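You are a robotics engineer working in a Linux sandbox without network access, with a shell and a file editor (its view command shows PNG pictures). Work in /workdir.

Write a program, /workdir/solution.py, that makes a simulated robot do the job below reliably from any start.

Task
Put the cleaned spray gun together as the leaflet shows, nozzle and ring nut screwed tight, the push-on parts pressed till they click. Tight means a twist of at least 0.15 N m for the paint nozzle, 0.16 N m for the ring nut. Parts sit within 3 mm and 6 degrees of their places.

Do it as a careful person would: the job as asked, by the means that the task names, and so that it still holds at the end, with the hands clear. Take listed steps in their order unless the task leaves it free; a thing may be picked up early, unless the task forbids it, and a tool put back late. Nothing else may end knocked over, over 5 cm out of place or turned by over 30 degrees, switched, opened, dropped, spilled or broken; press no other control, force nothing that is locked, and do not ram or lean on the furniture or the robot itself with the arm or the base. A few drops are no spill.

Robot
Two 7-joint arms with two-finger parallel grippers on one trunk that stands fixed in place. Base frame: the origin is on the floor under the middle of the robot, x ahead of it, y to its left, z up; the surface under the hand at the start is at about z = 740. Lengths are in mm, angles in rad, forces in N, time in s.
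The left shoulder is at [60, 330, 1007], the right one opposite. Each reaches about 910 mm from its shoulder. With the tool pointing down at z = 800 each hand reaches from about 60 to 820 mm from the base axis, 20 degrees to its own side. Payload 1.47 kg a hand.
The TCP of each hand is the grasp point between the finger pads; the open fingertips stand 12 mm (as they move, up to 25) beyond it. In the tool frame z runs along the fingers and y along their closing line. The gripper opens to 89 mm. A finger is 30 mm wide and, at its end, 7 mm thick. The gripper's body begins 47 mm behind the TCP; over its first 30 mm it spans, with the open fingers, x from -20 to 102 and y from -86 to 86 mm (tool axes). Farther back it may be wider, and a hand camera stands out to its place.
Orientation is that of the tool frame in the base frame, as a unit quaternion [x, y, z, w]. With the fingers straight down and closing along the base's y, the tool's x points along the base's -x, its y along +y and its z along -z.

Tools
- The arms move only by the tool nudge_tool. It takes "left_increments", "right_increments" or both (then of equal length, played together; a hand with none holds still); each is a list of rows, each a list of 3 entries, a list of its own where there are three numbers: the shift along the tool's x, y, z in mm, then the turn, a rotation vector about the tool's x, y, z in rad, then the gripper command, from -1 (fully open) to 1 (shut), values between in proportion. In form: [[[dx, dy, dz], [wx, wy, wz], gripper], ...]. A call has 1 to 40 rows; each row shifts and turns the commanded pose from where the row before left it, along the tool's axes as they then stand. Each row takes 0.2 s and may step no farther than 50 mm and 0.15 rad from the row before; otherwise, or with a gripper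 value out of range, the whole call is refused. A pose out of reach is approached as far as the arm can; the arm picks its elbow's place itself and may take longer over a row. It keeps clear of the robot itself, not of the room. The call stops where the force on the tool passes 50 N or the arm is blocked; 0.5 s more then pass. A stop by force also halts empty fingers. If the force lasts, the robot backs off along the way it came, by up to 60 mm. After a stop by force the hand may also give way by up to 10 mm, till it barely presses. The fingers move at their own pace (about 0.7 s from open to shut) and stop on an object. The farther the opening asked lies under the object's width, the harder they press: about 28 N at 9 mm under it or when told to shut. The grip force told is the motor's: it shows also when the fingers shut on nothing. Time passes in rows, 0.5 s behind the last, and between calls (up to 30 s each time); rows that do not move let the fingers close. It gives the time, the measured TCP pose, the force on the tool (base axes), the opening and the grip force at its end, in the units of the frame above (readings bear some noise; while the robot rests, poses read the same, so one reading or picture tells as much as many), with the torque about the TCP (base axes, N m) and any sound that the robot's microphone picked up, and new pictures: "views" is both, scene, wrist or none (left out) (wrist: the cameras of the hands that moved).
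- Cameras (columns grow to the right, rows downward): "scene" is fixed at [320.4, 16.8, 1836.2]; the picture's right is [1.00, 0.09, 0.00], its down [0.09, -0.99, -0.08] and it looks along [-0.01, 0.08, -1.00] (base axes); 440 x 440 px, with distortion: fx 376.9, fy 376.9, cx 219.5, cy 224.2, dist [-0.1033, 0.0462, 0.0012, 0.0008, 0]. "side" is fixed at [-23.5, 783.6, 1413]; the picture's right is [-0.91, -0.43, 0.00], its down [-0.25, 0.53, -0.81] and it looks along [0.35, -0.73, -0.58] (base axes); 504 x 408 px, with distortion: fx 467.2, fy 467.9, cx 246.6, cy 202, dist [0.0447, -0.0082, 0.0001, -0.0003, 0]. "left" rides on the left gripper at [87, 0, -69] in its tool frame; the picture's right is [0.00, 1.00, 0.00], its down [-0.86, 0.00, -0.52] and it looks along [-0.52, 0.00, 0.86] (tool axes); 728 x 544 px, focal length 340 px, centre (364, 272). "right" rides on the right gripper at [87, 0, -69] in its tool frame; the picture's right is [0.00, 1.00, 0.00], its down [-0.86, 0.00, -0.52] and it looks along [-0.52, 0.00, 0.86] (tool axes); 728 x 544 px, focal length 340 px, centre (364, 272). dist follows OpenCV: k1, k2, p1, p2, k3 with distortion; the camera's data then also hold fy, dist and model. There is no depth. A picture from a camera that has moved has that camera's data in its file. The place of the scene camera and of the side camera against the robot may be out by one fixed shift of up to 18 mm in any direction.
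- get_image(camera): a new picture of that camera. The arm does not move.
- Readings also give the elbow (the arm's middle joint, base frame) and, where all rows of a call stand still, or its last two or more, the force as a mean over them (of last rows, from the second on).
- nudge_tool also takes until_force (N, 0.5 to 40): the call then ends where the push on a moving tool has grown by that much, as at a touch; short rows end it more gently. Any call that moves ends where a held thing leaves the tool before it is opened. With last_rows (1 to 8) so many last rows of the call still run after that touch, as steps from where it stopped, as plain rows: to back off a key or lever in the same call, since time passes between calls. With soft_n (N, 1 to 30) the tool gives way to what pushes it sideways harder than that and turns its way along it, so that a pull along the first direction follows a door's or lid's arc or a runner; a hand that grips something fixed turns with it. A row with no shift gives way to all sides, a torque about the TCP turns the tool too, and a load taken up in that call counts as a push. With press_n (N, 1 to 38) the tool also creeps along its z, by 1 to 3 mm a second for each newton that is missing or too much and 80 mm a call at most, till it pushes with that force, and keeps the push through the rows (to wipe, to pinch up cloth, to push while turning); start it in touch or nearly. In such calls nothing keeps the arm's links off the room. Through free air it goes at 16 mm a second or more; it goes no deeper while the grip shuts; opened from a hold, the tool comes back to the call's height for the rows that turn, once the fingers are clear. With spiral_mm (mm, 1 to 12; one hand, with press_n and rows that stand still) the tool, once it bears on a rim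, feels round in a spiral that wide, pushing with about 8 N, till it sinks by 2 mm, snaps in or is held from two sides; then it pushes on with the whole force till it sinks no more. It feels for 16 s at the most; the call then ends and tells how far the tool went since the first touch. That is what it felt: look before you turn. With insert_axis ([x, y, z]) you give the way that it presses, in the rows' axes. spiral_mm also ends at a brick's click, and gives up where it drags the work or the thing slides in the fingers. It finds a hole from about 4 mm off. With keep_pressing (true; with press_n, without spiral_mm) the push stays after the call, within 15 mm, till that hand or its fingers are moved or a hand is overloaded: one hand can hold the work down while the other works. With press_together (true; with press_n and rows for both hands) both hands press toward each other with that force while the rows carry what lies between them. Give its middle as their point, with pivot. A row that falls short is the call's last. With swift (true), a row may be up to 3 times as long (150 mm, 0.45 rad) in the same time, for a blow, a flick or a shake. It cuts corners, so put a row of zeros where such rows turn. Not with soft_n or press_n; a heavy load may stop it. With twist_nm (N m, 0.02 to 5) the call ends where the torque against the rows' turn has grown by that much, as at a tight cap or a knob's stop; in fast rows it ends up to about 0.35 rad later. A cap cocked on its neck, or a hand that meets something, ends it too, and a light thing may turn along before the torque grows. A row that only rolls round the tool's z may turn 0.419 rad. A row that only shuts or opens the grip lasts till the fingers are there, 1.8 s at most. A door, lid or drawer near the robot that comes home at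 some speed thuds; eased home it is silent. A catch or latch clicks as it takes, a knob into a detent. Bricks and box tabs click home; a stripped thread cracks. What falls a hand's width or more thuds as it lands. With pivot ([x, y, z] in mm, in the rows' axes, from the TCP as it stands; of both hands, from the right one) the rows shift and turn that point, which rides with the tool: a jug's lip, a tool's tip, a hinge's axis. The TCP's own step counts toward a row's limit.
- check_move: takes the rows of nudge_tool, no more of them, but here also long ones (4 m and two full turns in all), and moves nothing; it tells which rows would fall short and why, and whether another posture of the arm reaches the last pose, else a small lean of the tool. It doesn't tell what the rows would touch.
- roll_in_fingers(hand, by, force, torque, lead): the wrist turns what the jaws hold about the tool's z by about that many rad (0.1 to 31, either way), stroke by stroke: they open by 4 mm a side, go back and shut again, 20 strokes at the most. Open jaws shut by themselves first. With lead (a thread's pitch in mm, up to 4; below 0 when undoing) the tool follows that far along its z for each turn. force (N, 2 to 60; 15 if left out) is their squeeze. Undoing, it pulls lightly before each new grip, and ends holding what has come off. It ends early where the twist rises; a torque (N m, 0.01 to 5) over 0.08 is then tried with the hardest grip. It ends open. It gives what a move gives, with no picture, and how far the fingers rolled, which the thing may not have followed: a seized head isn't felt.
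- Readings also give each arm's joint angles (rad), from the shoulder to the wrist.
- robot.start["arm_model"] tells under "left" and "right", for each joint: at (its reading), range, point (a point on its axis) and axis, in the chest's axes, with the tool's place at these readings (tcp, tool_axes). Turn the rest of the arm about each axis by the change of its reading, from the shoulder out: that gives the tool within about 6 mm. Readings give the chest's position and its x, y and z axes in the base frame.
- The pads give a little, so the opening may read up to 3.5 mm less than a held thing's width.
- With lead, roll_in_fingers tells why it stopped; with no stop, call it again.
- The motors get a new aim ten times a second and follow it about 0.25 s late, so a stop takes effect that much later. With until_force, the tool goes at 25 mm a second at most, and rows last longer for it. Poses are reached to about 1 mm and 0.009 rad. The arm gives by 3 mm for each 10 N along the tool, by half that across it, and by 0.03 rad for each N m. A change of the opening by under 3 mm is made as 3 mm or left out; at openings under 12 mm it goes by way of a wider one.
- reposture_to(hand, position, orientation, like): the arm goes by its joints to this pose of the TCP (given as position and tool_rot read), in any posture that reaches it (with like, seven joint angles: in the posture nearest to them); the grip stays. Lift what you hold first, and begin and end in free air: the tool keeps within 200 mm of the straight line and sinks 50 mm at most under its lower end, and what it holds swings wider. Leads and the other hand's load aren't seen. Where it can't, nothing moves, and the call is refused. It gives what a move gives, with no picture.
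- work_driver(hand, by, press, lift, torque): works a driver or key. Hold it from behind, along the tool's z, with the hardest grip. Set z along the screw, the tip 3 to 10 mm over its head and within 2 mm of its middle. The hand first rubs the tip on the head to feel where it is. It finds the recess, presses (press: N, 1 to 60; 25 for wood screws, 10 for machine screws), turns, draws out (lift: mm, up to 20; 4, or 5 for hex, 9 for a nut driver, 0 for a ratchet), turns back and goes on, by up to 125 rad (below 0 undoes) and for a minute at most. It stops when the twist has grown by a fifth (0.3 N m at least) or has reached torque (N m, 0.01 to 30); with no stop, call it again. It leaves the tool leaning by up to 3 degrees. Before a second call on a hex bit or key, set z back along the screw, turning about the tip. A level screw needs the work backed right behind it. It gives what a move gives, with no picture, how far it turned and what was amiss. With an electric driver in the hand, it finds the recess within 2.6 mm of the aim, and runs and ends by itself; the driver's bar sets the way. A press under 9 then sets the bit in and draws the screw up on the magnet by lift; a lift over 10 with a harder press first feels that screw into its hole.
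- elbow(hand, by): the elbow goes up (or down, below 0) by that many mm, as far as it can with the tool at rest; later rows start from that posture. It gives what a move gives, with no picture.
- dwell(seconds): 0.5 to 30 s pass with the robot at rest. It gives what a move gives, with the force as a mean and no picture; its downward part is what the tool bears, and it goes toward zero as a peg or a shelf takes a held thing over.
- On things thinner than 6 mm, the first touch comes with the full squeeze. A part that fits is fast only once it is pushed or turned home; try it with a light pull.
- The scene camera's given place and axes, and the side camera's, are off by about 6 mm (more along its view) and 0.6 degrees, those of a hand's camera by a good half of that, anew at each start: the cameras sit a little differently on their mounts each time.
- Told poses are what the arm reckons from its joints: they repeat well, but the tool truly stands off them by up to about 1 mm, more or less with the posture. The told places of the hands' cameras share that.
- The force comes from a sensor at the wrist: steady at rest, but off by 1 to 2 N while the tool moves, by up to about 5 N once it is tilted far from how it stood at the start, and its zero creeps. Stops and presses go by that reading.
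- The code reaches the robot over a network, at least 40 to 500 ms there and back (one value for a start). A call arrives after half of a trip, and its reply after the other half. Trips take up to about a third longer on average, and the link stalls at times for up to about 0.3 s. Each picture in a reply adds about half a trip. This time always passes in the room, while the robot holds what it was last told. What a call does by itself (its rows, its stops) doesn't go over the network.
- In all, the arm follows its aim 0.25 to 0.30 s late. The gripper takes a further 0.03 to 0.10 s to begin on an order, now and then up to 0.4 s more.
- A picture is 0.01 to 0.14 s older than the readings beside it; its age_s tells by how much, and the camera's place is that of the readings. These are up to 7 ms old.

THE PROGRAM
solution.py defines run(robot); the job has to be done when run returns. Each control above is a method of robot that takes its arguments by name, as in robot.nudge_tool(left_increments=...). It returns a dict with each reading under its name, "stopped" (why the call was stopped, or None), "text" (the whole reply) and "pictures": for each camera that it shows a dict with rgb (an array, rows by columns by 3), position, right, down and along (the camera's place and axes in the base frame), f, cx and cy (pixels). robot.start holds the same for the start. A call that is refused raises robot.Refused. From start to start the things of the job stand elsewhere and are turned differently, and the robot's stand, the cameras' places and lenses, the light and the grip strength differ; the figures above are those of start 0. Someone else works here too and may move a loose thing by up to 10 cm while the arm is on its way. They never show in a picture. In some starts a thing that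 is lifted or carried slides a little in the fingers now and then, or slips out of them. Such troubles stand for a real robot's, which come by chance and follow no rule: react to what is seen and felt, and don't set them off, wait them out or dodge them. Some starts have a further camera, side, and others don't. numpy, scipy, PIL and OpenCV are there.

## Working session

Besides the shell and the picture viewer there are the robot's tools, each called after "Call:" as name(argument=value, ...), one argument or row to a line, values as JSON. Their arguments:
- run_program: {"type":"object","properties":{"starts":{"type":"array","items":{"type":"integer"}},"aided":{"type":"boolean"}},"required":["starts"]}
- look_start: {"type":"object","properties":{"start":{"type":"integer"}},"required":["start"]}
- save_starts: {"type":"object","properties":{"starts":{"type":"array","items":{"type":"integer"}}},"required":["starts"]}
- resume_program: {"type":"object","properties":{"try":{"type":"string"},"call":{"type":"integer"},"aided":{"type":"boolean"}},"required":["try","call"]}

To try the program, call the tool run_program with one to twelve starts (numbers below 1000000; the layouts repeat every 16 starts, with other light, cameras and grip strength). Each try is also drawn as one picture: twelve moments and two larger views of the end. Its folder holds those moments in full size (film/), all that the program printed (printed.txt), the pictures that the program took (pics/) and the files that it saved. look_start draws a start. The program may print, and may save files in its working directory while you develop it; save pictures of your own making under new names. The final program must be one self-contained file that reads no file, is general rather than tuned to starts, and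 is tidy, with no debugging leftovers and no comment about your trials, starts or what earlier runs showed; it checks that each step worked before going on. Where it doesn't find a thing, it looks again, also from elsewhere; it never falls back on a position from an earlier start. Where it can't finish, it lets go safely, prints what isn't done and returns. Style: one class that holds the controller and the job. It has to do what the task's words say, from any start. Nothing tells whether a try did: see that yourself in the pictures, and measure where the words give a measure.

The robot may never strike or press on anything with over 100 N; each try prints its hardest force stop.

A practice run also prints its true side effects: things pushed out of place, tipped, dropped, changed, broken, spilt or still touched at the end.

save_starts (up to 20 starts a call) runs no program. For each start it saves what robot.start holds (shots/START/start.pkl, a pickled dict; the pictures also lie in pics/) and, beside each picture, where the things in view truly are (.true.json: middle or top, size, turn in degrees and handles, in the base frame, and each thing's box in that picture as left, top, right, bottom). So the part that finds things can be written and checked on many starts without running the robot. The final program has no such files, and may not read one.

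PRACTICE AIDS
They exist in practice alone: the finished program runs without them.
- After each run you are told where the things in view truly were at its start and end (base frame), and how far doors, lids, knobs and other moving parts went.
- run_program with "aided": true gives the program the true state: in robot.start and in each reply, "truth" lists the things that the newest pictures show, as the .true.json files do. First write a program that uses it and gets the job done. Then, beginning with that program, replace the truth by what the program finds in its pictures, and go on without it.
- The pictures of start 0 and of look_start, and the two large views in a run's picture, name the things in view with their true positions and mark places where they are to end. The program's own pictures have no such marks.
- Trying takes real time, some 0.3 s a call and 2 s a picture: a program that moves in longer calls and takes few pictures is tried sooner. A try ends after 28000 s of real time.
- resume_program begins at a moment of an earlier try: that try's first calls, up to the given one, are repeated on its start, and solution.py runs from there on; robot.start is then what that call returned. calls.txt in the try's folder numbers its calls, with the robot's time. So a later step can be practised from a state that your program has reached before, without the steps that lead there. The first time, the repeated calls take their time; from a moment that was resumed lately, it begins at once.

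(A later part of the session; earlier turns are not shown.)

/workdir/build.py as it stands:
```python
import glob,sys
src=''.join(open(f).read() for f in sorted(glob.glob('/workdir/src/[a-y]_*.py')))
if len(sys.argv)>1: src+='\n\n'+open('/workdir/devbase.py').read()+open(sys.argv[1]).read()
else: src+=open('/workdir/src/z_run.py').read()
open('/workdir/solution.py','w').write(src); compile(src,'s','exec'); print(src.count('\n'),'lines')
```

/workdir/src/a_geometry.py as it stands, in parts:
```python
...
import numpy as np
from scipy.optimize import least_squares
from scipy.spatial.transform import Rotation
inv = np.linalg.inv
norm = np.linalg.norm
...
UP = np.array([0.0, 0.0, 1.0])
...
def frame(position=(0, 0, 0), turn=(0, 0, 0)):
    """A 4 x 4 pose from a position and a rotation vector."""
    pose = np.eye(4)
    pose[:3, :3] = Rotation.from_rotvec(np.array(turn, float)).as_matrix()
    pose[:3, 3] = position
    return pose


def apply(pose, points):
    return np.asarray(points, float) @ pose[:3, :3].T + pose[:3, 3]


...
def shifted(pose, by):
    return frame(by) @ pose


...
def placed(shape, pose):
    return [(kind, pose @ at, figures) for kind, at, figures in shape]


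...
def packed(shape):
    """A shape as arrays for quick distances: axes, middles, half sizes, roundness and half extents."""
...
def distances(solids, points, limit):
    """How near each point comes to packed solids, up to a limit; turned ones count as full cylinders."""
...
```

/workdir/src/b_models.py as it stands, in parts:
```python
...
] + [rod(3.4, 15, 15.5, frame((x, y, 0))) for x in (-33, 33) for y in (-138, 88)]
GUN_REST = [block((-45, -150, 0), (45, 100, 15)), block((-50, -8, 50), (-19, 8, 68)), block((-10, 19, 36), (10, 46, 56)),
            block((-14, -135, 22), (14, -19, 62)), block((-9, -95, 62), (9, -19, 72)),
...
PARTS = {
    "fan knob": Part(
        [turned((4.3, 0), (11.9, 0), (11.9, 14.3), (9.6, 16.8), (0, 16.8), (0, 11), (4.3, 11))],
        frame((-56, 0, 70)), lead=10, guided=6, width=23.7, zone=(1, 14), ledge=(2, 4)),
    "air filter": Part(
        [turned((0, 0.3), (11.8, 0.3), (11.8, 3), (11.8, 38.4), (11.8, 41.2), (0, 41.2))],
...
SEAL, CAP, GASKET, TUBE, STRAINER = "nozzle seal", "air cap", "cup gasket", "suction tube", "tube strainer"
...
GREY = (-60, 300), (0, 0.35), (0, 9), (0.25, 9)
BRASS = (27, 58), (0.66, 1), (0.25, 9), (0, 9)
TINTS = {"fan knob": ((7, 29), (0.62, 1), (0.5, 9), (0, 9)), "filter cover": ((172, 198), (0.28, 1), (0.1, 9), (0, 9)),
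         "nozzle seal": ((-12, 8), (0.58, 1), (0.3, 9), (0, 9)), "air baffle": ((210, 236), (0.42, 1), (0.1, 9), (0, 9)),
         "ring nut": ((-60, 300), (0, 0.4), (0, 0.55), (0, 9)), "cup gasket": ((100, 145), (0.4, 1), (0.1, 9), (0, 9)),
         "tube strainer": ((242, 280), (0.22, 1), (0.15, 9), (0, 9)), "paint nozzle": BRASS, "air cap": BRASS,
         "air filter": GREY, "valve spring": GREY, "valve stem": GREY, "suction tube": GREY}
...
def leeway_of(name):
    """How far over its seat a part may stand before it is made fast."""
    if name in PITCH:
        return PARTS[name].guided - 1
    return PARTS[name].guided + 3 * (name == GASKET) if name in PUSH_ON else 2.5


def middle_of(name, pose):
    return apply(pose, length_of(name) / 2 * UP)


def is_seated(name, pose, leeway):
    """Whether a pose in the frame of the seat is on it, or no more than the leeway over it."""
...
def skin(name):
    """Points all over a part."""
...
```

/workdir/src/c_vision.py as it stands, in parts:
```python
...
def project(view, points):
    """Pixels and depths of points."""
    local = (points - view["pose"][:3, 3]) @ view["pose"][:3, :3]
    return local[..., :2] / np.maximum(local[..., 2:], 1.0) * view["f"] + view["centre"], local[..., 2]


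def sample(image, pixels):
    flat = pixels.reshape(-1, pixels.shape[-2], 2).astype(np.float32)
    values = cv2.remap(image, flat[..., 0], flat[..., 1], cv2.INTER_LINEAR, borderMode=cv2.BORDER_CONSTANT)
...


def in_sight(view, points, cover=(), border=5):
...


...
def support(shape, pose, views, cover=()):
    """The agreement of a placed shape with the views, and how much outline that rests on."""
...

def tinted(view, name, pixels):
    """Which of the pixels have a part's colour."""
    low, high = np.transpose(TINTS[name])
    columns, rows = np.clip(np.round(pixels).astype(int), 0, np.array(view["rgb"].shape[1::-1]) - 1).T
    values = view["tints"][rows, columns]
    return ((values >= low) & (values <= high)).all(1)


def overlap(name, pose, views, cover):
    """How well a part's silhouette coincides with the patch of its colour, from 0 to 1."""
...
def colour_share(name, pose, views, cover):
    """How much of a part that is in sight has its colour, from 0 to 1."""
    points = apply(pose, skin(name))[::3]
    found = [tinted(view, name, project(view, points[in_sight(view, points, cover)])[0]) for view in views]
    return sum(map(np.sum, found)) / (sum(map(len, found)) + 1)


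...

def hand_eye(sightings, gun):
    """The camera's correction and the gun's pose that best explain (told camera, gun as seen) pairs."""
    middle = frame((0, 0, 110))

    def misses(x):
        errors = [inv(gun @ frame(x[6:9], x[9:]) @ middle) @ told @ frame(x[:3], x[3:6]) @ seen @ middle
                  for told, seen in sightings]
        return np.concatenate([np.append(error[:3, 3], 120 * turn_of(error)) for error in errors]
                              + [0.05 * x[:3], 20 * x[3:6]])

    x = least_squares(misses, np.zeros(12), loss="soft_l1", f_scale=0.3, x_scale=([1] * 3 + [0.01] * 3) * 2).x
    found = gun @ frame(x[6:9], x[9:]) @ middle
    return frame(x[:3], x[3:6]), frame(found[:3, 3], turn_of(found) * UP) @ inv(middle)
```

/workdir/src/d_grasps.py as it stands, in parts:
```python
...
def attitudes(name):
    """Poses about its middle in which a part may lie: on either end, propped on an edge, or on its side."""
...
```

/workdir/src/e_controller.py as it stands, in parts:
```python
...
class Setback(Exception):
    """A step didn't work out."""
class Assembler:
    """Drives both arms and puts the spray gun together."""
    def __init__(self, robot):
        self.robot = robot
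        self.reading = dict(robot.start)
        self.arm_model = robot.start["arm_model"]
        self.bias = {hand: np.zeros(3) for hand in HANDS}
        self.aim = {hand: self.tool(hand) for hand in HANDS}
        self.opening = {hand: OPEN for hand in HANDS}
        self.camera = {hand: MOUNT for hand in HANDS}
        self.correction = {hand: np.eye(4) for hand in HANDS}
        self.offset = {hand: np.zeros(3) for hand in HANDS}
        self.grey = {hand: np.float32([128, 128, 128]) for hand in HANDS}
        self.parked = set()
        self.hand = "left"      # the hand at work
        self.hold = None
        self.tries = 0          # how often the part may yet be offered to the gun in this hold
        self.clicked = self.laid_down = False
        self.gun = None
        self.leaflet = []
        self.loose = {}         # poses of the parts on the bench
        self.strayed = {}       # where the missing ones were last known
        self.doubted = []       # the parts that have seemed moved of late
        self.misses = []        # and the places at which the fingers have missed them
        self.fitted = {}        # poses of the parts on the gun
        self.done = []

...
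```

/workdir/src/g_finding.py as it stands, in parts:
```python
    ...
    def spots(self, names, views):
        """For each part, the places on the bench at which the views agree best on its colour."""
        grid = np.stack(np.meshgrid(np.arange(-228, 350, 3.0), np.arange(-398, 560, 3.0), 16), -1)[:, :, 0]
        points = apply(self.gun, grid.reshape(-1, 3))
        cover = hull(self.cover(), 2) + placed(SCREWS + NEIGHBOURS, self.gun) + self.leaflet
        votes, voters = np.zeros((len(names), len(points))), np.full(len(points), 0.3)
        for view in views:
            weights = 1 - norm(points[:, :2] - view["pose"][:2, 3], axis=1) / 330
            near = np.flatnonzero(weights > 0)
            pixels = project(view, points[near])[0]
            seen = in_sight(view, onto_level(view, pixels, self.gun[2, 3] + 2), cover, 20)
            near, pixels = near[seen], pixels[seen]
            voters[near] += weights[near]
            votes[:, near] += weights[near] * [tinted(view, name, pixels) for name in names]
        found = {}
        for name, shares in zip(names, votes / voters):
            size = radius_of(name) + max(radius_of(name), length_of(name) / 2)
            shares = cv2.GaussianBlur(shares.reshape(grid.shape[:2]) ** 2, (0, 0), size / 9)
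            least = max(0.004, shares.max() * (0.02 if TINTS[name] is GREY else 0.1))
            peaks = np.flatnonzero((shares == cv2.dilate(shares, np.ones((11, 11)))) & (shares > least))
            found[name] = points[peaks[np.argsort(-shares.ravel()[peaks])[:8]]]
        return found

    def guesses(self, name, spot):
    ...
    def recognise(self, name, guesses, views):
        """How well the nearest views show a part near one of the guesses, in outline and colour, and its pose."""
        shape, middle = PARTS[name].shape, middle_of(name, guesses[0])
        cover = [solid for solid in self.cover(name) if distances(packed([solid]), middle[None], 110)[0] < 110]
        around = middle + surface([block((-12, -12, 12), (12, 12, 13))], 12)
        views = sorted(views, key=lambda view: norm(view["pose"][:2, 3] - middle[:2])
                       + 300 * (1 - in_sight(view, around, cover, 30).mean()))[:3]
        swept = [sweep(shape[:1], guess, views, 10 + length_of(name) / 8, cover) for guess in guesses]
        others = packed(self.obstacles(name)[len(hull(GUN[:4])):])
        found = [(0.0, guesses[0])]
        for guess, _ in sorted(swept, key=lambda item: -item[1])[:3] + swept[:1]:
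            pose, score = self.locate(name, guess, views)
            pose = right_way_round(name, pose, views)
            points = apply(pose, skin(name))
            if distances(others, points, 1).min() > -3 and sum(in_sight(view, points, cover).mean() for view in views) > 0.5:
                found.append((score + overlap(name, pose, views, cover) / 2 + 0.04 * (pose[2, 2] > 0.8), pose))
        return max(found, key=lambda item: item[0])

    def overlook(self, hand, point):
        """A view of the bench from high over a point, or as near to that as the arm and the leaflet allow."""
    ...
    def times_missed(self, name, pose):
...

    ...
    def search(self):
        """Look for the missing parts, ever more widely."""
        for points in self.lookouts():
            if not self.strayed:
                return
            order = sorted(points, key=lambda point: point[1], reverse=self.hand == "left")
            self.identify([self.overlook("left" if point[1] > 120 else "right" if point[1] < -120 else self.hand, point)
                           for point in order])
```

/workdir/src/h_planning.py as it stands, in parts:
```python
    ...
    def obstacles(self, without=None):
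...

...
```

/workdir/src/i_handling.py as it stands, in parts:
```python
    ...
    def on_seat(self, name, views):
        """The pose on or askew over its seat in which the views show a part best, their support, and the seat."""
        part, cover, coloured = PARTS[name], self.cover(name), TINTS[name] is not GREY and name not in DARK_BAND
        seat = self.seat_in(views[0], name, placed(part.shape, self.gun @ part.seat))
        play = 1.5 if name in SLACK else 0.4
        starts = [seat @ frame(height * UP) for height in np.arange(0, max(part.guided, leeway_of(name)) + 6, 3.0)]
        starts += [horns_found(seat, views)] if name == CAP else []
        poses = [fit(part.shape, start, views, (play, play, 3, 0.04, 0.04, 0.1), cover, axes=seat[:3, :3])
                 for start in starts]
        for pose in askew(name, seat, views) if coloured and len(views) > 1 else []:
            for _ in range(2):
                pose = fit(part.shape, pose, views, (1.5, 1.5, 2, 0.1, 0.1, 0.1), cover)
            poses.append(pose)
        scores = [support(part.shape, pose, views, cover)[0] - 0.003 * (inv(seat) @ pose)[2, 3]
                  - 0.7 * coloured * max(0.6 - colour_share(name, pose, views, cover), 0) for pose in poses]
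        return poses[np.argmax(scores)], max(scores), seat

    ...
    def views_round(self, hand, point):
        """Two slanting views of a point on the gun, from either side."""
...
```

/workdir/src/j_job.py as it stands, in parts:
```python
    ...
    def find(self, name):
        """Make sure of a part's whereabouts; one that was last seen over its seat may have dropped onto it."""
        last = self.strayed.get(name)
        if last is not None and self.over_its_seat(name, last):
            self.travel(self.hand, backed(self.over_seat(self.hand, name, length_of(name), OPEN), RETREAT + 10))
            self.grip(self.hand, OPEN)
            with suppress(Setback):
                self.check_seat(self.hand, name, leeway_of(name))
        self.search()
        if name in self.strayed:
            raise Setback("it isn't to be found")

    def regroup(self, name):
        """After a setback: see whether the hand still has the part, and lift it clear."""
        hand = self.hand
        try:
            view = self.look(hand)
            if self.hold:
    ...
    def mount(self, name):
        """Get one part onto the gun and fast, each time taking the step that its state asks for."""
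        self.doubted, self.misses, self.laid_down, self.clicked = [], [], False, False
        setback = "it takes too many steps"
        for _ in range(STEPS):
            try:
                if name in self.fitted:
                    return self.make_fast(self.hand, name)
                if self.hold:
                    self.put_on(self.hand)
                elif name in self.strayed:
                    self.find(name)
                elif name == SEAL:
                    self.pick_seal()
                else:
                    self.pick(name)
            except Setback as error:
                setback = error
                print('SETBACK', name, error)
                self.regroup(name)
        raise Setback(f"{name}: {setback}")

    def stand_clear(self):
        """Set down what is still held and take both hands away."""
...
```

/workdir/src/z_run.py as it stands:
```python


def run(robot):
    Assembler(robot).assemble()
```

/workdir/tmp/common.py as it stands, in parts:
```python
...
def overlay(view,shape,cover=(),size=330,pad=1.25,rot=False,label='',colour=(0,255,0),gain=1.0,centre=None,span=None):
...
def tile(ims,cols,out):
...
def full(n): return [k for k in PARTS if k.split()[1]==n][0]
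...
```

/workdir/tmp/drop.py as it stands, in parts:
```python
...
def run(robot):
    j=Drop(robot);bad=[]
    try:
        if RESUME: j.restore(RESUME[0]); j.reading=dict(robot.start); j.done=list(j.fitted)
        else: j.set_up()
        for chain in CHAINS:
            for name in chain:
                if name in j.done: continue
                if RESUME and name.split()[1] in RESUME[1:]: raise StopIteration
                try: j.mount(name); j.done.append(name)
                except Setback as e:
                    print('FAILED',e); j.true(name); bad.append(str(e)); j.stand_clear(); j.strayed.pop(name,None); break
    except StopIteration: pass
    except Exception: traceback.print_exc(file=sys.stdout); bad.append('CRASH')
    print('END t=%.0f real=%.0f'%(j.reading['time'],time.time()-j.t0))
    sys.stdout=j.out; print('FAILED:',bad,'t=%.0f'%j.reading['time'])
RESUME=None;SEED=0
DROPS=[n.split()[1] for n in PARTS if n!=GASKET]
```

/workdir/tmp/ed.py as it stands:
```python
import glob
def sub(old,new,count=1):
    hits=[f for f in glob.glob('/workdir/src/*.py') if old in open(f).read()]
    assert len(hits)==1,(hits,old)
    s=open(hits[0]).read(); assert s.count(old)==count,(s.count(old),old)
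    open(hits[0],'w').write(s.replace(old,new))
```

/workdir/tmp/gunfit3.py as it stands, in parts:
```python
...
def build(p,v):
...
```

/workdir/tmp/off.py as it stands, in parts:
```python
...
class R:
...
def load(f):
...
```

View /workdir/tmp/o.png

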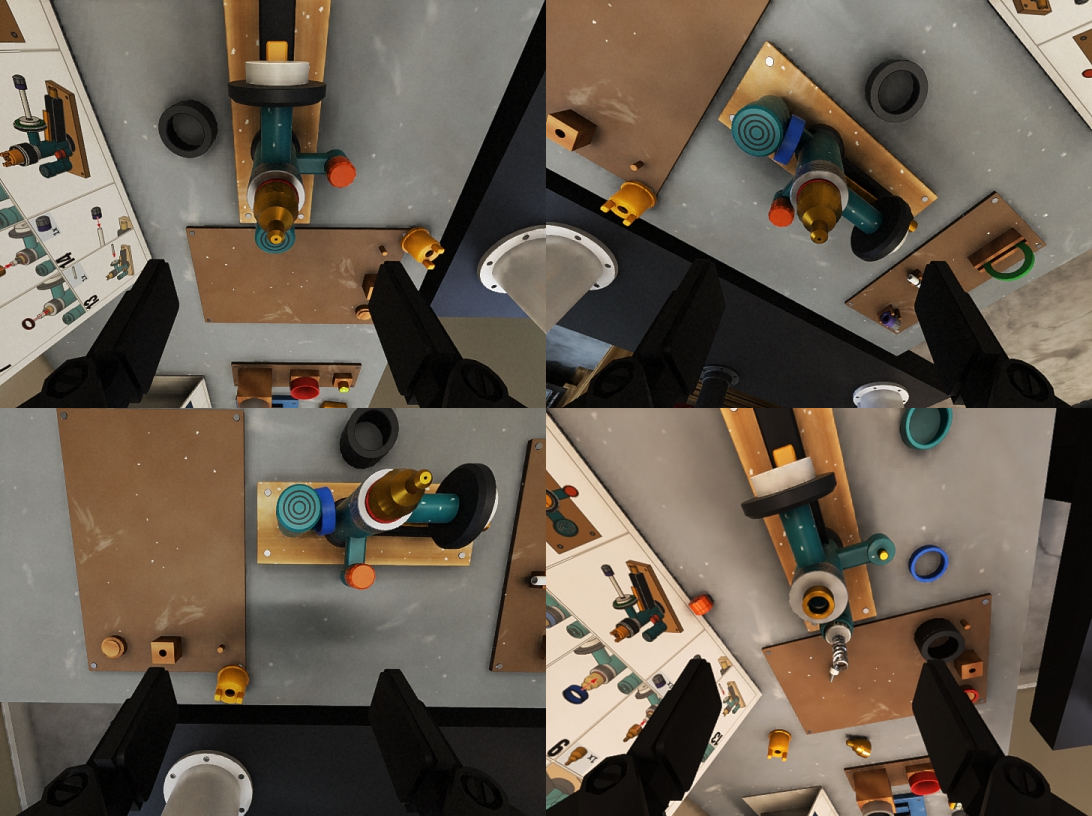

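```bash
cd /workdir/tmp; cat > t57.py <<'E'
exec(open('off.py').read())
from scipy.ndimage import gaussian_filter, maximum_filter
def perches(self, name, views):
    grid = np.stack(np.meshgrid(np.arange(-80, 60, 4.0), np.arange(-190, 100, 4.0), np.arange(24, 190, 4.0)), -1)
    points = apply(self.gun, grid.reshape(-1, 3))
    gaps = distances(packed(self.obstacles(name)), points, 40)
    votes, voters, cover = np.zeros(len(points)), np.full(len(points), 1.0), self.cover(name)
    for view in views:
        seen = np.flatnonzero((gaps > 3) & (gaps < 40))
        seen = seen[in_sight(view, points[seen], cover)]
        voters[seen] += 1
        votes[seen] += tinted(view, name, project(view, points[seen])[0])
    shares = gaussian_filter((votes / voters).reshape(grid.shape[:3]) ** 4, 1.5)
    peaks = np.flatnonzero((shares == maximum_filter(shares, 7)) & (shares > 0.01))
    peaks=peaks[np.argsort(-shares.ravel()[peaks])[:6]]
    print(shares.ravel()[peaks])
    return points[peaks]
run,n,part=sys.argv[1:4]; name=[k for k in PARTS if k.split()[1]==part][0]
vs=[load(glob.glob(f'/workdir/runs/{run}_start{n}/my/{f}_*.png')[0]) for f in sys.argv[4:]]
j=Assembler(R(int(n))); D=vs[-1]['d']; j.gun,j.loose,j.fitted,j.leaflet=D['gun'],D['loose'],D['fitted'],D['leaflet']
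t=time.time(); P=perches(j,name,vs); print(time.time()-t)
for p in P:
    s,q=j.recognise(name,[frame(p)@a for a in attitudes(name)],vs); print(p-j.gun[:3,3],'%.2f'%s,middle_of(name,q)-j.gun[:3,3],q[:3,2],'%.1f'%(time.time()-t))
E
python3 t57.py 047 50 baffle 258 259 260 261 262; python3 t57.py 047 51 spring 250 251 252 253 254
```

```text
[0.2  0.02 0.01]
2.8456406593322754
[-0.03 34.   84.  ] 0.48 [ 2.47 38.93 83.05] [ 0.03 -1.   -0.08] 3.7
[ 7.96 42.01 24.  ] 0.23 [15.79 49.54 24.25] [ 0.9   0.41 -0.12] 4.5
[-12.05  53.99  24.  ] 0.24 [-0.32 52.5  20.9 ] [0. 0. 1.] 5.2
[0.15 0.03 0.03 0.02 0.02 0.02]
1.9312140941619873
[ -0.15  62.   108.  ] 0.63 [ -1.19  64.46 108.27] [ 0.01 -0.01  1.  ] 2.6
[ 7.78 94.02 80.  ] 0.18 [ 4.47 99.09 78.43] [-0.02 -0.28  0.96] 3.2
[ -4.04  17.99 140.  ] 0.28 [  9.93   6.08 138.99] [-0.01 -0.32  0.95] 3.9
[-32.2   85.92  24.  ] 0.40 [-26.99  88.57  21.08] [ 1.    0.01 -0.  ] 4.4
[  32.32 -133.92   24.  ] 0.20 [  28.37 -140.01   23.05] [ 0.99  0.05 -0.14] 4.9
[ -31.68 -134.08   24.  ] 0.37 [ -26.58 -141.54   21.32] [ 1.   -0.    0.02] 5.4
```

```bash
cd /workdir/tmp; sed -i 's/block((-10, 19, 36), (10, 46, 56))/block((-10, 19, 36), (10, 46, 51))/' ../src/b_models.py; sed -i 's/\[frame(p)@a for a in attitudes(name)\]/[frame(p-down*UP)@a for a in attitudes(name) for down in (0,7,14)]/' t57.py; python3 t57.py 047 50 baffle 258 259 260 261 262; python3 t57.py 047 51 spring 250 251 252 253 254;  python3 t57.py 047 50 cap 258 259 260 261 262;  python3 t57.py 047 50 nut 258 259 260 261 262; python3 t57.py 047 51 cover 250 251 252 253 254; python3 t57.py 047 51 stem 250 251 252 253 254
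```

```text
[0.2  0.02 0.01]
2.9027602672576904
[-0.03 34.   84.  ] 0.90 [ 2.49 36.15 69.86] [ 0.22 -0.97 -0.05] 4.4
[ 7.96 42.01 24.  ] 0.27 [ 8.95 41.24 10.14] [1.   0.03 0.06] 5.8
[-12.05  53.99  24.  ] 0.40 [-8.71 51.91 10.55] [ 0.99 -0.    0.1 ] 7.1
[0.15 0.03 0.03 0.02 0.02 0.02]
2.3071017265319824
[ -0.15  62.   108.  ] 0.63 [ -1.19  64.46 108.27] [ 0.01 -0.01  1.  ] 3.5
[ 7.78 94.02 80.  ] 0.17 [ -4.54 101.58  74.97] [ 1.    0.01 -0.05] 4.6
[ -4.04  17.99 140.  ] 0.24 [  0.89  13.55 138.38] [-0.25  0.    0.97] 5.8
[-32.2   85.92  24.  ] 0.40 [-26.99  88.57  21.08] [ 1.    0.01 -0.  ] 6.7
[  32.32 -133.92   24.  ] 0.40 [  26.78 -143.92   10.45] [ 1.   -0.05 -0.08] 7.5
[ -31.68 -134.08   24.  ] 0.39 [ -26.32 -143.8    11.21] [ 1.   -0.    0.01] 8.3
[0.05 0.03 0.02 0.02]
2.6435248851776123
[  0.09 -94.    84.  ] 0.18 [   1.76 -101.84   86.59] [ 1.   -0.02 -0.02] 5.7
[ 36.06 -61.97  44.  ] 0.20 [ 36.77 -66.65  33.01] [ 0.98  0.02 -0.22] 8.9
[ 32.09 -93.97  24.  ] 0.04 [ 34.73 -82.99  13.84] [ 0.99 -0.    0.11] 11.8
[  32.11 -117.97   24.  ] 0.11 [  34.76 -133.23    7.27] [ 0.99 -0.02 -0.1 ] 14.6
[0.27 0.13 0.12 0.1  0.07 0.07]
2.754648208618164
[ 56.02 -17.95  48.  ] 0.27 [ 58.6  -29.38  36.36] [1.   0.03 0.  ] 5.6
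[  -3.9 -106.    76. ] 0.00 [  -3.9 -106.    76. ] [0. 0. 1.] 7.9
[ 52.06 -61.95  24.  ] 0.24 [ 62.04 -74.27  16.85] [1.   0.   0.01] 10.6
[ 56.04 -45.95  80.  ] 0.24 [ 61.14 -46.66  66.27] [ 0.98 -0.18 -0.02] 13.6
[ 32.05 -49.97 140.  ] 0.27 [ 40.53 -37.76 125.99] [-1.   -0.    0.09] 17.2
[  0.06 -62.   136.  ] 0.22 [  0.88 -58.43 120.39] [-0.01  1.    0.01] 20.7
[0.17 0.14 0.11 0.03]
2.1950039863586426
[  0.1 -42.  120. ] 0.52 [ -2.79 -41.21 111.64] [ 1.   -0.01  0.01] 4.7
[ 3.93 30.01 64.  ] 0.00 [ 3.93 30.01 64.  ] [0. 0. 1.] 6.8
[-32.    -2.08  76.  ] 0.00 [-32.    -2.08  76.  ] [0. 0. 1.] 8.9
[-12.09  37.97  96.  ] 0.18 [-12.39  31.51  87.05] [ 0.99 -0.16  0.03] 11.2
[0.15 0.03 0.03 0.02 0.02 0.02]
2.177663564682007
[ -0.15  62.   108.  ] 0.41 [ -5.21  65.87 106.42] [0.27 0.   0.96] 5.8
[ 7.78 94.02 80.  ] 0.11 [  7.3  100.46  79.99] [0.04 0.   1.  ] 9.1
[ -4.04  17.99 140.  ] 0.33 [ -1.96  -0.51 126.23] [0.24 0.14 0.96] 13.1
[-32.2   85.92  24.  ] 0.17 [-41.76  74.02  22.22] [-0.03 -1.    0.09] 16.2
[  32.32 -133.92   24.  ] 0.14 [  19.24 -146.53   10.87] [-1.   -0.03 -0.09] 18.9
[ -31.68 -134.08   24.  ] 0.21 [ -47.31 -118.68   20.74] [0.03 1.   0.06] 21.5
```

```bash
cd /workdir/tmp; cat > e11.py <<'E'
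from ed import sub
sub('from scipy.optimize import','from scipy.ndimage import gaussian_filter, maximum_filter\nfrom scipy.optimize import')
sub('''def hand_eye(''','''def peaks(shares, blur, span, least):
    """Flat indices of the highest peaks in an array that reach a share of the very highest."""
    shares = gaussian_filter(shares, blur, mode="mirror")
    found = np.flatnonzero((shares == maximum_filter(shares, span)) & (shares > max(0.004, least * shares.max())))
    return found[np.argsort(-shares.ravel()[found])[:8]]


def hand_eye(''')
sub('''            shares = cv2.GaussianBlur(shares.reshape(grid.shape[:2]) ** 2, (0, 0), size / 9)
            least = max(0.004, shares.max() * (0.02 if TINTS[name] is GREY else 0.1))
            peaks = np.flatnonzero((shares == cv2.dilate(shares, np.ones((11, 11)))) & (shares > least))
            found[name] = points[peaks[np.argsort(-shares.ravel()[peaks])[:8]]]
        return found
''','''            least = 0.02 if TINTS[name] is GREY else 0.1
            found[name] = points[peaks(shares.reshape(grid.shape[:2]) ** 2, size / 9, 11, least)]
        return found

    def perches(self, name, views):
        """The places on the gun at which the views agree best on a part's colour."""
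        grid = np.stack(np.meshgrid(np.arange(-80, 60, 4.0), np.arange(-190, 100, 4.0), np.arange(24, 190, 4.0)), -1)
        points = apply(self.gun, grid.reshape(-1, 3))
        gaps = distances(packed(self.obstacles(name)), points, 40)
        near = np.flatnonzero((gaps > 3) & (gaps < 40))
        votes, voters = np.zeros(len(points)), np.ones(len(points))
        for view in views:
            seen = near[in_sight(view, points[near], self.cover(name))]
            voters[seen] += 1
            votes[seen] += tinted(view, name, project(view, points[seen])[0])
        return points[peaks((votes / voters).reshape(grid.shape[:3]) ** 4, 1.5, 7, 0.1)]
''')
sub('''            if distances(others, points, 1).min() > -3 and sum(in_sight(view, points, cover).mean() for view in views) > 0.5:
                found.append((score + overlap(name, pose, views, cover) / 2 + 0.04 * (pose[2, 2] > 0.8), pose))
''','''            seen, share = sum(in_sight(view, points, cover).mean() for view in views), overlap(name, pose, views, cover)
            if distances(others, points, 1).min() > -3 and seen > 0.5 and (share > 0.1 or TINTS[name] is GREY):
                found.append((score + share / 2 + 0.04 * (pose[2, 2] > 0.8), pose))
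''')
sub('''                           for point in order])
''','''                           for point in order])

    def search_gun(self, name):
        """Look for a part that has fallen on the gun and come to rest there."""
        views = [self.overlook(self.hand, point)
                 for point in apply(self.gun, [(80, -20, 0), (-50, -110, 0), (-50, 90, 0)])]
        views += self.views_round(self.hand, apply(self.gun, (0, 0, 100)))
        found = [(0.56, None)]
        for spot in self.perches(name, views):
            guesses = [shifted(attitude, spot - down * UP) for attitude in attitudes(name) for down in (0, 7, 14)]
            score, pose = self.recognise(name, guesses, views)
            print('   perch', name, '%.2f' % score, middle_of(name, pose) - self.gun[:3, 3], pose[:3, 2])
            found.append((score - 0.08 * self.times_missed(name, pose), pose))
        return max(found, key=lambda item: item[0])[1]
''')
sub('''        if name in self.strayed:
            raise Setback("it isn't to be found")
''','''        if name in self.strayed:
            pose = self.search_gun(name)
            if pose is None:
                self.vain_searches += 1
                raise Setback("it isn't to be found")
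            self.loose[name] = pose
            del self.strayed[name]
''')
sub('''        self.doubted, self.misses, self.laid_down, self.clicked = [], [], False, False
''','''        self.doubted, self.misses, self.vain_searches = [], [], 0
        self.laid_down = self.clicked = False
''')
sub('''                self.regroup(name)
        raise''','''                self.regroup(name)
                if self.vain_searches == 3:
                    break
        raise''')
sub('''        self.fitted = {}        #''','''        self.vain_searches = 0
        self.fitted = {}        #''')
E
python3 e11.py; cd ..; cat tmp/r.py; sed -i "s/^RESUME=None;SEED=0/RESUME=['\/workdir\/runs\/047_start51\/my\/ck_knob.ck','spring'];SEED=0/" tmp/drop.py; sed -i "s/j.strayed.pop(name,None); break/j.strayed.pop(name,None) if name not in j.loose else 0; break/" tmp/drop.py; python3 build.py tmp/drop.py
```

```text
exec(open('/workdir/tmp/full.py').read())
RESUME=['/workdir/runs/041_start3/my/ck_gasket.ck']
2071 lines
```

Call:
resume_program(
  try="047_start51",
  call=68,
  aided=true,
)

```text
start 51: the program ran to its end; ended at 672 s after 263 calls; force stops 0; side effects: none; picture: runs/049_start51/film.png
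truly, at the start (base frame, mm): valve spring middle [473.0, 211.0, 764.0], turned 81.0 degrees; valve stem middle [476.0, 99.0, 772.0], turned 140.0 degrees; nozzle seal middle [325.0, 240.0, 757.0], turned -90.0 degrees; air baffle middle [362.0, 13.0, 746.0], turned -118.0 degrees; air cap middle [646.0, 277.0, 761.0], turned 146.0 degrees; air filter middle [561.0, 201.0, 767.0], turned 96.0 degrees; paint nozzle middle [514.0, 323.0, 754.0], turned 43.0 degrees; ring nut middle [420.0, 152.0, 760.0], turned -85.0 degrees; filter cover middle [331.0, 357.0, 750.0], turned 12.0 degrees; fan knob middle [534.0, -13.0, 748.0], turned 62.0 degrees; cup gasket middle [523.0, -317.0, 775.0], turned 180.0 degrees; suction tube middle [414.0, -310.0, 763.0], turned 0.0 degrees; tube strainer middle [331.0, -314.0, 764.0], turned 180.0 degrees; flow cup middle [510.0, 460.0, 781.0], turned -90.0 degrees; leaflet middle [747.0, -39.0, 873.0], turned -84.0 degrees; paint sieve middle [410.0, 460.0, 762.0], turned -90.0 degrees
truly, at the end (base frame, mm): valve spring middle [473.0, 211.0, 764.0], turned 81.0 degrees; valve stem middle [501.0, 104.0, 753.0], turned 94.0 degrees; nozzle seal middle [325.0, 240.0, 757.0], turned -90.0 degrees; air baffle middle [362.0, 13.0, 746.0], turned -118.0 degrees; air cap middle [646.0, 277.0, 761.0], turned 146.0 degrees; air filter middle [497.0, 71.0, 763.0], turned -69.0 degrees; paint nozzle middle [514.0, 323.0, 754.0], turned 43.0 degrees; ring nut middle [419.0, 153.0, 760.0], turned -85.0 degrees; filter cover middle [475.0, 20.0, 827.0], turned 120.0 degrees; fan knob middle [419.0, -40.0, 819.0], turned -140.0 degrees; cup gasket middle [523.0, -317.0, 775.0], turned 180.0 degrees; suction tube middle [414.0, -310.0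, 763.0], turned 0.0 degrees; tube strainer middle [331.0, -314.0, 764.0], turned 180.0 degrees; leaflet middle [747.0, -39.0, 873.0], turned -84.0 degrees
FAILED: [] t=671
```

```bash
cd /workdir; ./f 049 51 150 | grep -v 'candidate.* 0\.[0-4]' | head -90
```

```text
===== fan knob t=174 real=0
  plan fan knob right direct True lean 15 az -0 held [-1.06  0.   30.67] [-0.26 -0.   -0.97] 1.7s
  CMP located fan knob err [-1.71  1.16  1.47] tilt est 0.0 true 0.0
  CMP gripped w=23.4 s0=0.38 fan knob err [-1.58  0.97  0.44] tilt est 0.2 true 0.0
   >> nudge_tool heard: thud
  DROPPED at [ 47.97  21.95 183.58]
TRUTH fan knob [116.89  82.62  10.99] foot/top [-5. 29.] tilt 89 yaw -105.0
SETBACK fan knob (drop)
  SEARCH ['fan knob']
  plan fan knob right direct False lean 1 az 166 held [ 7.5   0.   21.42] [-1. -0. -0.] 1.6s
  CMP located fan knob err [-0.88  1.6   0.89] tilt est 90.1 true 89.0
  CMP gripped w=23.4 s0=0.52 fan knob err [-1.23  1.1   0.9 ] tilt est 90.2 true 89.0
  SEARCH ['fan knob']
  plan fan knob right direct True lean 14 az 45 held [18.24  0.   22.86] [-0.97 -0.   -0.26] 0.9s
  CMP located fan knob err [-0.39  1.35  1.04] tilt est 89.5 true 89.0
  CMP gripped w=24.1 s0=0.52 fan knob err [-0.71  1.07  0.92] tilt est 89.4 true 89.0
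   inserted to 1.1 of 6 [-0.3 -0.1  0.9]
  TRUE seat miss [ 0.89 -1.25  0.59] tilt 0 yaw -140.0
  seat fan knob score 0.49 height 0.2 tilt 1.2 [0.15 0.3 ] yaw 0.0
   pushed 1.4 [-7.2 -6.  20.4] True
  TRUE seat miss [ 0.89 -1.25 -0.41] tilt 0 yaw -140.0
  seat fan knob score 0.56 height 0.5 tilt 0.3 [0.06 0.02] yaw 0.0
===== air filter t=348 real=82
  plan air filter left direct True lean 0 az -15 held [ 0.    0.   53.92] [ 0. -0. -1.] 1.8s
   watch paint nozzle 0.32
  CMP located air filter err [-0.78  1.15  0.3 ] tilt est 0.0 true 0.0
  CMP gripped w=23.4 s0=0.37 air filter err [-1.02  1.26  0.29] tilt est 0.1 true 0.0
  DROPPED at [  0.41  58.85 156.02]
TRUTH air filter [  7.89 115.62  20.99] foot/top [ 3. 41.] tilt 105 yaw -30.0
SETBACK air filter (drop)
  TRUE seat miss [  8.03  55.62 -49.61] tilt 105 yaw -30.0
  seat air filter score 0.48 height -0.0 tilt 0.9 [ 0.65 -0.89] yaw -0.0
===== filter cover t=390 real=100
  plan filter cover left direct True lean 0 az 0 held [ 0.    0.   27.07] [ 0. -0. -1.] 0.3s
  CMP located filter cover err [-1.14  1.97  1.38] tilt est 0.0 true 0.0
  CMP gripped w=38.1 s0=0.54 filter cover err [-1.18  0.86  0.38] tilt est 0.1 true 0.0
   >> nudge_tool heard: thud
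  DROPPED at [-29.   126.22 134.71]
TRUTH filter cover [-13.11 145.62  23.99] foot/top [-1. 51.] tilt 90 yaw 59.0
SETBACK filter cover (drop)
  SEARCH ['filter cover']
   candidate filter cover 1.04 [-14.01 147.5   25.03] [-0.86  0.51 -0.01]
  plan filter cover left direct True lean 47 az -37 held [ 4.72  0.   28.79] [-0.71 -0.   -0.71] 2.1s
   watch valve stem 0.12
  SEARCH ['valve stem']
SETBACK filter cover something has been moved
  plan filter cover left direct True lean 47 az -37 held [ 4.72  0.   28.79] [-0.71 -0.   -0.71] 1.0s
  CMP located filter cover err [-1.07  1.97  0.94] tilt est 90.2 true 90.0
  CMP gripped w=37.4 s0=0.64 filter cover err [-1.01  1.61  1.12] tilt est 90.3 true 90.0
   inserted to 1.1 of 5.5 [-0.4  1.5 -0.8]
  TRUE seat miss [ 1.03 -1.38  0.64] tilt 0 yaw 120.0
  seat filter cover score 0.49 height 1.4 tilt 0.9 [ 0.44 -0.1 ] yaw -0.0
   pushed 1.5 [-3.3  6.4 18.6] True
  TRUE seat miss [ 1.03 -1.38 -0.36] tilt 0 yaw 120.0
  seat filter cover score 0.53 height 0.3 tilt 0.5 [0.1  0.15] yaw 0.0
END t=671 real=256
```

```bash
cd /workdir/tmp; ls ../runs/049_start51/my | grep -e 'filter.png' | tr '\n' ' '; cat > t58.py <<'E'
exec(open('off.py').read())
exec(open('common.py').read().split("MOUNT0=")[1].split('\n',1)[1].split('def load')[0])
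name=[k for k in PARTS if k.split()[1]==sys.argv[1]][0]; ims=[]
for pat in sys.argv[2:]:
  for f in sorted(glob.glob('/workdir/runs/'+pat)):
    v=load(f); D=v['d']; j=Assembler(R(0)); j.gun,j.loose,j.fitted,j.leaflet=D['gun'],D['loose'],D['fitted'],D['leaflet']
    p,s,seat=j.on_seat(name,[v]); t=[t for t in D['truth'] or [] if t['name']==name]
    miss=norm(np.array(t[0]['centre'])-middle_of(name,seat)) if t else -1
    cs=colour_share(name,p,[v],j.cover(name))
    print(f[14:],'miss %.0f score %.2f colour %.2f'%(miss,s,cs))
    ims.append(overlay(v,placed(PARTS[name].shape,p),j.cover(name),size=200,pad=1.3,label='%.0f %.2f %.2f'%(miss,s,cs),gain=1.3))
tile(ims,6,'o.png')
E
python3 t58.py filter '049_start51/my/*check_seat_filter.png' '04[78]_start*/my/*check_seat_filter.png'
```

```text
060_overlook_filter.png 061_approach_filter.png 062_approach_filter.png 063_close_on_filter.png 064_pick_filter.png 065_travel_filter.png 066_regroup_filter.png 067_check_seat_filter.png 049_start51/my/067_check_seat_filter.png miss 75 score 0.48 colour 0.00
047_start50/my/087_check_seat_filter.png miss 1 score 0.68 colour 0.64
047_start51/my/138_check_seat_filter.png miss 3 score 0.71 colour 0.23
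047_start52/my/075_check_seat_filter.png miss 2 score 0.71 colour 0.54
048_start53/my/049_check_seat_filter.png miss 2 score 0.70 colour 0.54
048_start54/my/056_check_seat_filter.png miss 2 score 0.73 colour 0.62
048_start55/my/052_check_seat_filter.png miss 2 score 0.71 colour 0.71
048_start56/my/050_check_seat_filter.png miss 3 score 0.69 colour 0.10
048_start57/my/050_check_seat_filter.png miss 2 score 0.72 colour 0.47
048_start58/my/049_check_seat_filter.png miss 2 score 0.74 colour 0.41
048_start59/my/049_check_seat_filter.png miss 2 score 0.71 colour 0.59
048_start60/my/067_check_seat_filter.png miss 2 score 0.64 colour 0.74
```

View /workdir/tmp/o.png

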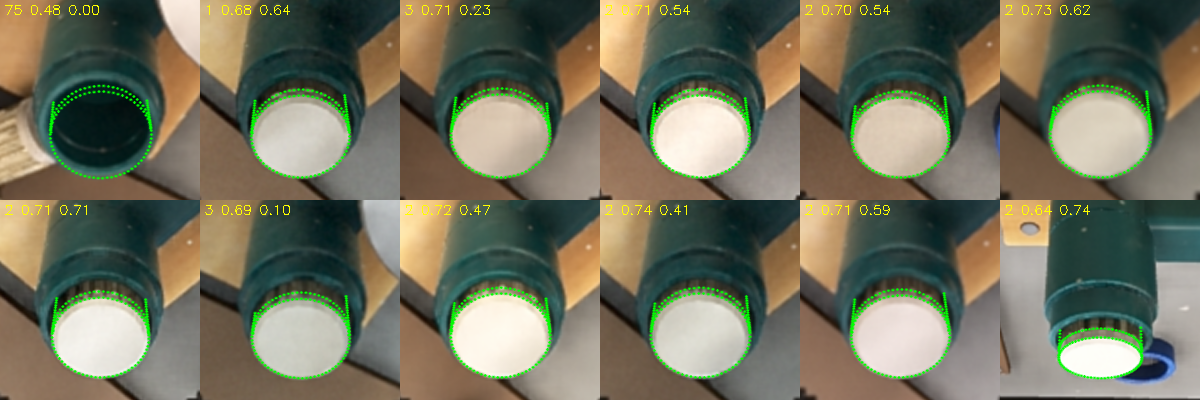

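```bash
cd /workdir/tmp; cat > t59.py <<'E'
exec(open('off.py').read())
names=list(PARTS); rows=[]
def pale(name,pose,views,cover):
    pts=apply(pose,skin(name)); out=[]
    for v in views:
        k=in_sight(v,pts+0.3*(v['pose'][:3,3]-pts)/norm(v['pose'][:3,3]-pts,axis=1)[:,None],cover+placed(PARTS[name].shape,pose))
        if k.any(): t=sample(v['tints'],project(v,pts[k])[0]); out+=list((t[:,1]<0.35)&(t[:,2]>0.45))
    return np.mean(out) if out else 0
for d in sys.argv[1:]:
  for f in sorted(glob.glob(f'/workdir/runs/{d}/my/*check_seat*.png')+glob.glob(f'/workdir/runs/{d}/my/*views_round*.png')):
    v=load(f); D=v['d']; j=Assembler(R(0)); j.gun,j.loose,j.fitted,j.leaflet=D['gun'],D['loose'],dict(D['fitted']),D['leaflet']
    now=[k for k in names if k.split()[1]==f[:-4].split('_')[-1]][0]
    T={t['name']:t for t in D['truth'] or []}
    if now not in T or norm(np.array(T[now]['centre'])-middle_of(now,j.gun@PARTS[now].seat))>3.5: continue
    for name in names[names.index(now):names.index(now)+2]:
        if name!=now: j.fitted[now]=j.gun@PARTS[now].seat
        j.loose.pop(name,None)
        p,s,seat=j.on_seat(name,[v]); c=j.cover(name)
        print(name.split()[1],int(name==now),'%.2f'%s,int(is_seated(name,inv(seat)@p,leeway_of(name))),'%.2f %.2f'%(colour_share(name,p,[v],c),pale(name,p,[v],c)),f[14:],flush=True)
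E
(python3 t59.py '048_start5[3-6]' '046_start4[1267]' > t59a.out &  python3 t59.py '048_start5[7-9]' 048_start60 '045_start4*' > t59b.out; wait); cat > t60.py <<'E'
import numpy as np,collections
D=collections.defaultdict(list)
for l in open('t59a.out').readlines()+open('t59b.out').readlines():
    w=l.split(); D[w[0],w[1]].append([float(x) for x in w[2:6]])
for k in sorted(D):
    a=np.array(D[k]); s=a[a[:,1]>0]
    q=lambda x:np.percentile(x,[0,10,50,90,100]).round(2) if len(x) else ''
    print(k,len(a),len(s),'score',q(s[:,0]),'col',q(s[:,2]),'pale',q(s[:,3]))
E
python3 t60.py
```

```text
('baffle', '0') 34 28 score [-0.13 -0.11 -0.04  0.05  0.06] col [0.   0.   0.   0.   0.01] pale [0.56 0.68 0.78 0.83 0.88]
('baffle', '1') 17 16 score [0.57 0.62 0.67 0.71 0.73] col [0.72 0.72 0.74 0.79 0.81] pale [0.07 0.11 0.16 0.22 0.23]
('cap', '0') 17 2 score [-0.05 -0.04 -0.02  0.    0.01] col [0.26 0.27 0.3  0.32 0.33] pale [0.11 0.12 0.18 0.24 0.25]
('cap', '1') 20 20 score [0.4  0.43 0.47 0.55 0.57] col [0.84 0.86 0.9  0.93 0.93] pale [0.04 0.04 0.08 0.11 0.12]
('cover', '0') 17 16 score [-0.27 -0.26 -0.24 -0.17 -0.05] col [0.15 0.16 0.18 0.2  0.3 ] pale [0.45 0.45 0.49 0.53 0.71]
('cover', '1') 34 34 score [0.46 0.48 0.52 0.56 0.58] col [0.78 0.81 0.86 0.9  0.92] pale [0.05 0.06 0.11 0.15 0.24]
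('filter', '0') 34 22 score [0.08 0.51 0.57 0.61 0.67] col [0.   0.   0.01 0.09 0.31] pale [0.05 0.06 0.08 0.13 0.47]
('filter', '1') 17 17 score [0.64 0.69 0.72 0.76 0.76] col [0.07 0.09 0.54 0.71 0.74] pale [0.71 0.75 0.77 0.83 0.86]
('gasket', '0') 16 16 score [-0.32 -0.3  -0.28 -0.13 -0.07] col [0. 0. 0. 0. 0.] pale [0.53 0.68 0.72 0.78 0.78]
('gasket', '1') 16 16 score [0.61 0.63 0.66 0.7  0.71] col [0.78 0.78 0.81 0.83 0.84] pale [0.   0.02 0.03 0.04 0.05]
('knob', '1') 34 34 score [0.47 0.49 0.53 0.56 0.64] col [0.7  0.76 0.8  0.84 0.91] pale [0.   0.01 0.03 0.06 0.09]
('nozzle', '0') 96 80 score [-0.3  -0.22 -0.16 -0.08  0.03] col [0.03 0.05 0.07 0.1  0.23] pale [0.28 0.33 0.52 0.65 0.71]
('nozzle', '1') 34 34 score [0.41 0.47 0.52 0.57 0.61] col [0.72 0.73 0.77 0.82 0.83] pale [0.02 0.04 0.06 0.13 0.18]
('nut', '0') 20 18 score [-0.2  -0.17 -0.1   0.07  0.12] col [0.12 0.16 0.22 0.28 0.38] pale [0.22 0.23 0.3  0.33 0.37]
('nut', '1') 16 16 score [0.54 0.57 0.6  0.65 0.66] col [0.84 0.86 0.88 0.92 0.93] pale [0.02 0.03 0.04 0.06 0.06]
('seal', '0') 24 23 score [-0.14 -0.11 -0.08 -0.    0.01] col [0. 0. 0. 0. 0.] pale [0.74 0.78 0.91 0.96 0.97]
('seal', '1') 96 96 score [0.5  0.58 0.68 0.74 0.78] col [0.39 0.51 0.58 0.64 0.7 ] pale [0.03 0.1  0.21 0.29 0.39]
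('spring', '0') 34 30 score [0.   0.15 0.24 0.27 0.33] col [0.   0.   0.   0.01 0.03] pale [0.   0.   0.03 0.04 0.06]
('spring', '1') 19 19 score [0.33 0.44 0.49 0.56 0.58] col [0.39 0.43 0.6  0.73 0.79] pale [0.46 0.47 0.54 0.7  0.75]
('stem', '0') 19 14 score [0.03 0.06 0.08 0.1  0.11] col [0.06 0.12 0.26 0.4  0.62] pale [0.64 0.72 0.82 0.89 0.89]
('stem', '1') 24 24 score [0.36 0.4  0.48 0.54 0.56] col [0.18 0.22 0.32 0.66 0.73] pale [0.72 0.77 0.92 0.97 1.  ]
('strainer', '0') 30 7 score [-0.11 -0.11 -0.1  -0.08 -0.08] col [0. 0. 0. 0. 0.] pale [0.69 0.69 0.7  0.76 0.77]
('strainer', '1') 38 38 score [0.38 0.42 0.52 0.55 0.64] col [0.15 0.16 0.34 0.44 0.46] pale [0.32 0.37 0.51 0.72 0.74]
('tube', '0') 16 16 score [0.01 0.04 0.06 0.08 0.09] col [0.   0.   0.   0.01 0.02] pale [0.15 0.22 0.29 0.32 0.33]
('tube', '1') 30 30 score [0.68 0.69 0.71 0.72 0.74] col [0.02 0.04 0.44 0.65 0.74] pale [0.88 0.9  0.92 0.95 0.96]
```

```bash
cd /workdir/tmp; cat > e12.py <<'E'
from ed import sub
import re,glob
sub('''def tinted(view, name, pixels):
    """Which of the pixels have a part's colour."""
    low, high = np.transpose(TINTS[name])''','''def tinted(view, tint, pixels):
    """Which of the pixels have a colour."""
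    low, high = np.transpose(tint)''')
for f in glob.glob('/workdir/src/*.py'):
    s=open(f).read(); open(f,'w').write(s.replace('tinted(view, name,','tinted(view, TINTS[name],'))
sub('''    points = apply(pose, skin(name))[::3]
    found = [tinted(view, TINTS[name], project(''','''    points, tint = apply(pose, skin(name))[::3], PALE if TINTS[name] is GREY else TINTS[name]
    found = [tinted(view, tint, project(''')
sub('''BRASS = (27''','''PALE = (-60, 300), (0, 0.35), (0.45, 9), (0, 9)
BRASS = (27''')
sub('''        scores = [support(part.shape, pose, views, cover)[0] - 0.003 * (inv(seat) @ pose)[2, 3]
                  - 0.7 * coloured * max(0.6 - colour_share(name, pose, views, cover), 0) for pose in poses]''',
'''        due = {"valve spring": 0.45, STRAINER: 0.1}.get(name, 0.6)
        scores = [support(part.shape, pose, views, cover)[0] - 0.003 * (inv(seat) @ pose)[2, 3]
                  - 0.8 * max(due - colour_share(name, pose, views, cover), 0) for pose in poses]''')
E
python3 e12.py; (python3 t59.py '048_start5[3-6]' '046_start4[1267]' > t59a.out &  python3 t59.py '048_start5[7-9]' 048_start60 '045_start4*' > t59b.out; wait); python3 t60.py | sed 's/pale.*//' | grep -e filter -e spring -e stem -e tube -e strainer -e seal; sort -k3,3 t59?.out | grep '^filter 0' | tail -4
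```

```text
('filter', '0') 34 21 score [0.06 0.08 0.13 0.18 0.23] col [0.02 0.02 0.05 0.11 0.14] 
('filter', '1') 17 17 score [0.64 0.69 0.72 0.76 0.76] col [0.71 0.74 0.77 0.8  0.82] 
('seal', '0') 24 23 score [-0.2  -0.17 -0.14 -0.06 -0.05] col [0. 0. 0. 0. 0.] 
('seal', '1') 96 96 score [0.48 0.57 0.68 0.74 0.78] col [0.39 0.51 0.58 0.64 0.7 ] 
('spring', '0') 34 14 score [-0.36 -0.12 -0.1  -0.07 -0.03] col [0.   0.   0.01 0.02 0.02] 
('spring', '1') 19 19 score [0.33 0.44 0.49 0.56 0.58] col [0.45 0.46 0.59 0.73 0.81] 
('stem', '0') 19 14 score [0.03 0.06 0.08 0.1  0.11] col [0.63 0.66 0.76 0.82 0.83] 
('stem', '1') 24 24 score [0.36 0.4  0.48 0.54 0.56] col [0.73 0.8  0.92 0.97 1.  ] 
('strainer', '0') 30 7 score [-0.19 -0.19 -0.18 -0.16 -0.16] col [0. 0. 0. 0. 0.] 
('strainer', '1') 38 38 score [0.38 0.42 0.52 0.55 0.64] col [0.15 0.16 0.34 0.44 0.46] 
('tube', '0') 16 4 score [-0.32 -0.3  -0.26 -0.25 -0.25] col [0.19 0.2  0.24 0.24 0.24] 
('tube', '1') 30 30 score [0.68 0.69 0.71 0.72 0.74] col [0.89 0.9  0.92 0.94 0.94] 
filter 0 0.43 0 0.33 0.44 048_start57/my/039_check_seat_knob.png
filter 0 0.44 0 0.28 0.29 048_start54/my/040_check_seat_knob.png
filter 0 0.50 0 0.27 0.58 048_start57/my/041_check_seat_knob.png
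filter 0 0.52 0 0.31 0.58 045_start41/my/040_check_seat_knob.png
```

```bash
cd /workdir; grep CHECKP runs/048_start5[59]/log.txt | grep -e gasket -e knob -e spring -e tube; cat > cfg <<'E'
#!/bin/bash
# cfg 'RESUME' SEED 'DROPS'
cd /workdir; sed -i '/^RESUME=/,$d' tmp/drop.py; echo "RESUME=$1;SEED=$2
DROPS=${3:-[n.split()[1] for n in PARTS]}" >> tmp/drop.py; python3 build.py tmp/drop.py
E
chmod +x cfg; ./cfg "['/workdir/runs/048_start55/my/ck_gasket.ck','tube']" 0
```

```text
runs/048_start55/log.txt:CHECKPOINT knob 68 167.9
runs/048_start55/log.txt:CHECKPOINT spring 187 348.7
runs/048_start55/log.txt:CHECKPOINT gasket 493 1038.9
runs/048_start55/log.txt:CHECKPOINT tube 538 1104.4
runs/048_start59/log.txt:CHECKPOINT knob 68 144.0
runs/048_start59/log.txt:CHECKPOINT spring 182 276.6
runs/048_start59/log.txt:CHECKPOINT gasket 460 836.4
runs/048_start59/log.txt:CHECKPOINT tube 504 888.8
2073 lines
```

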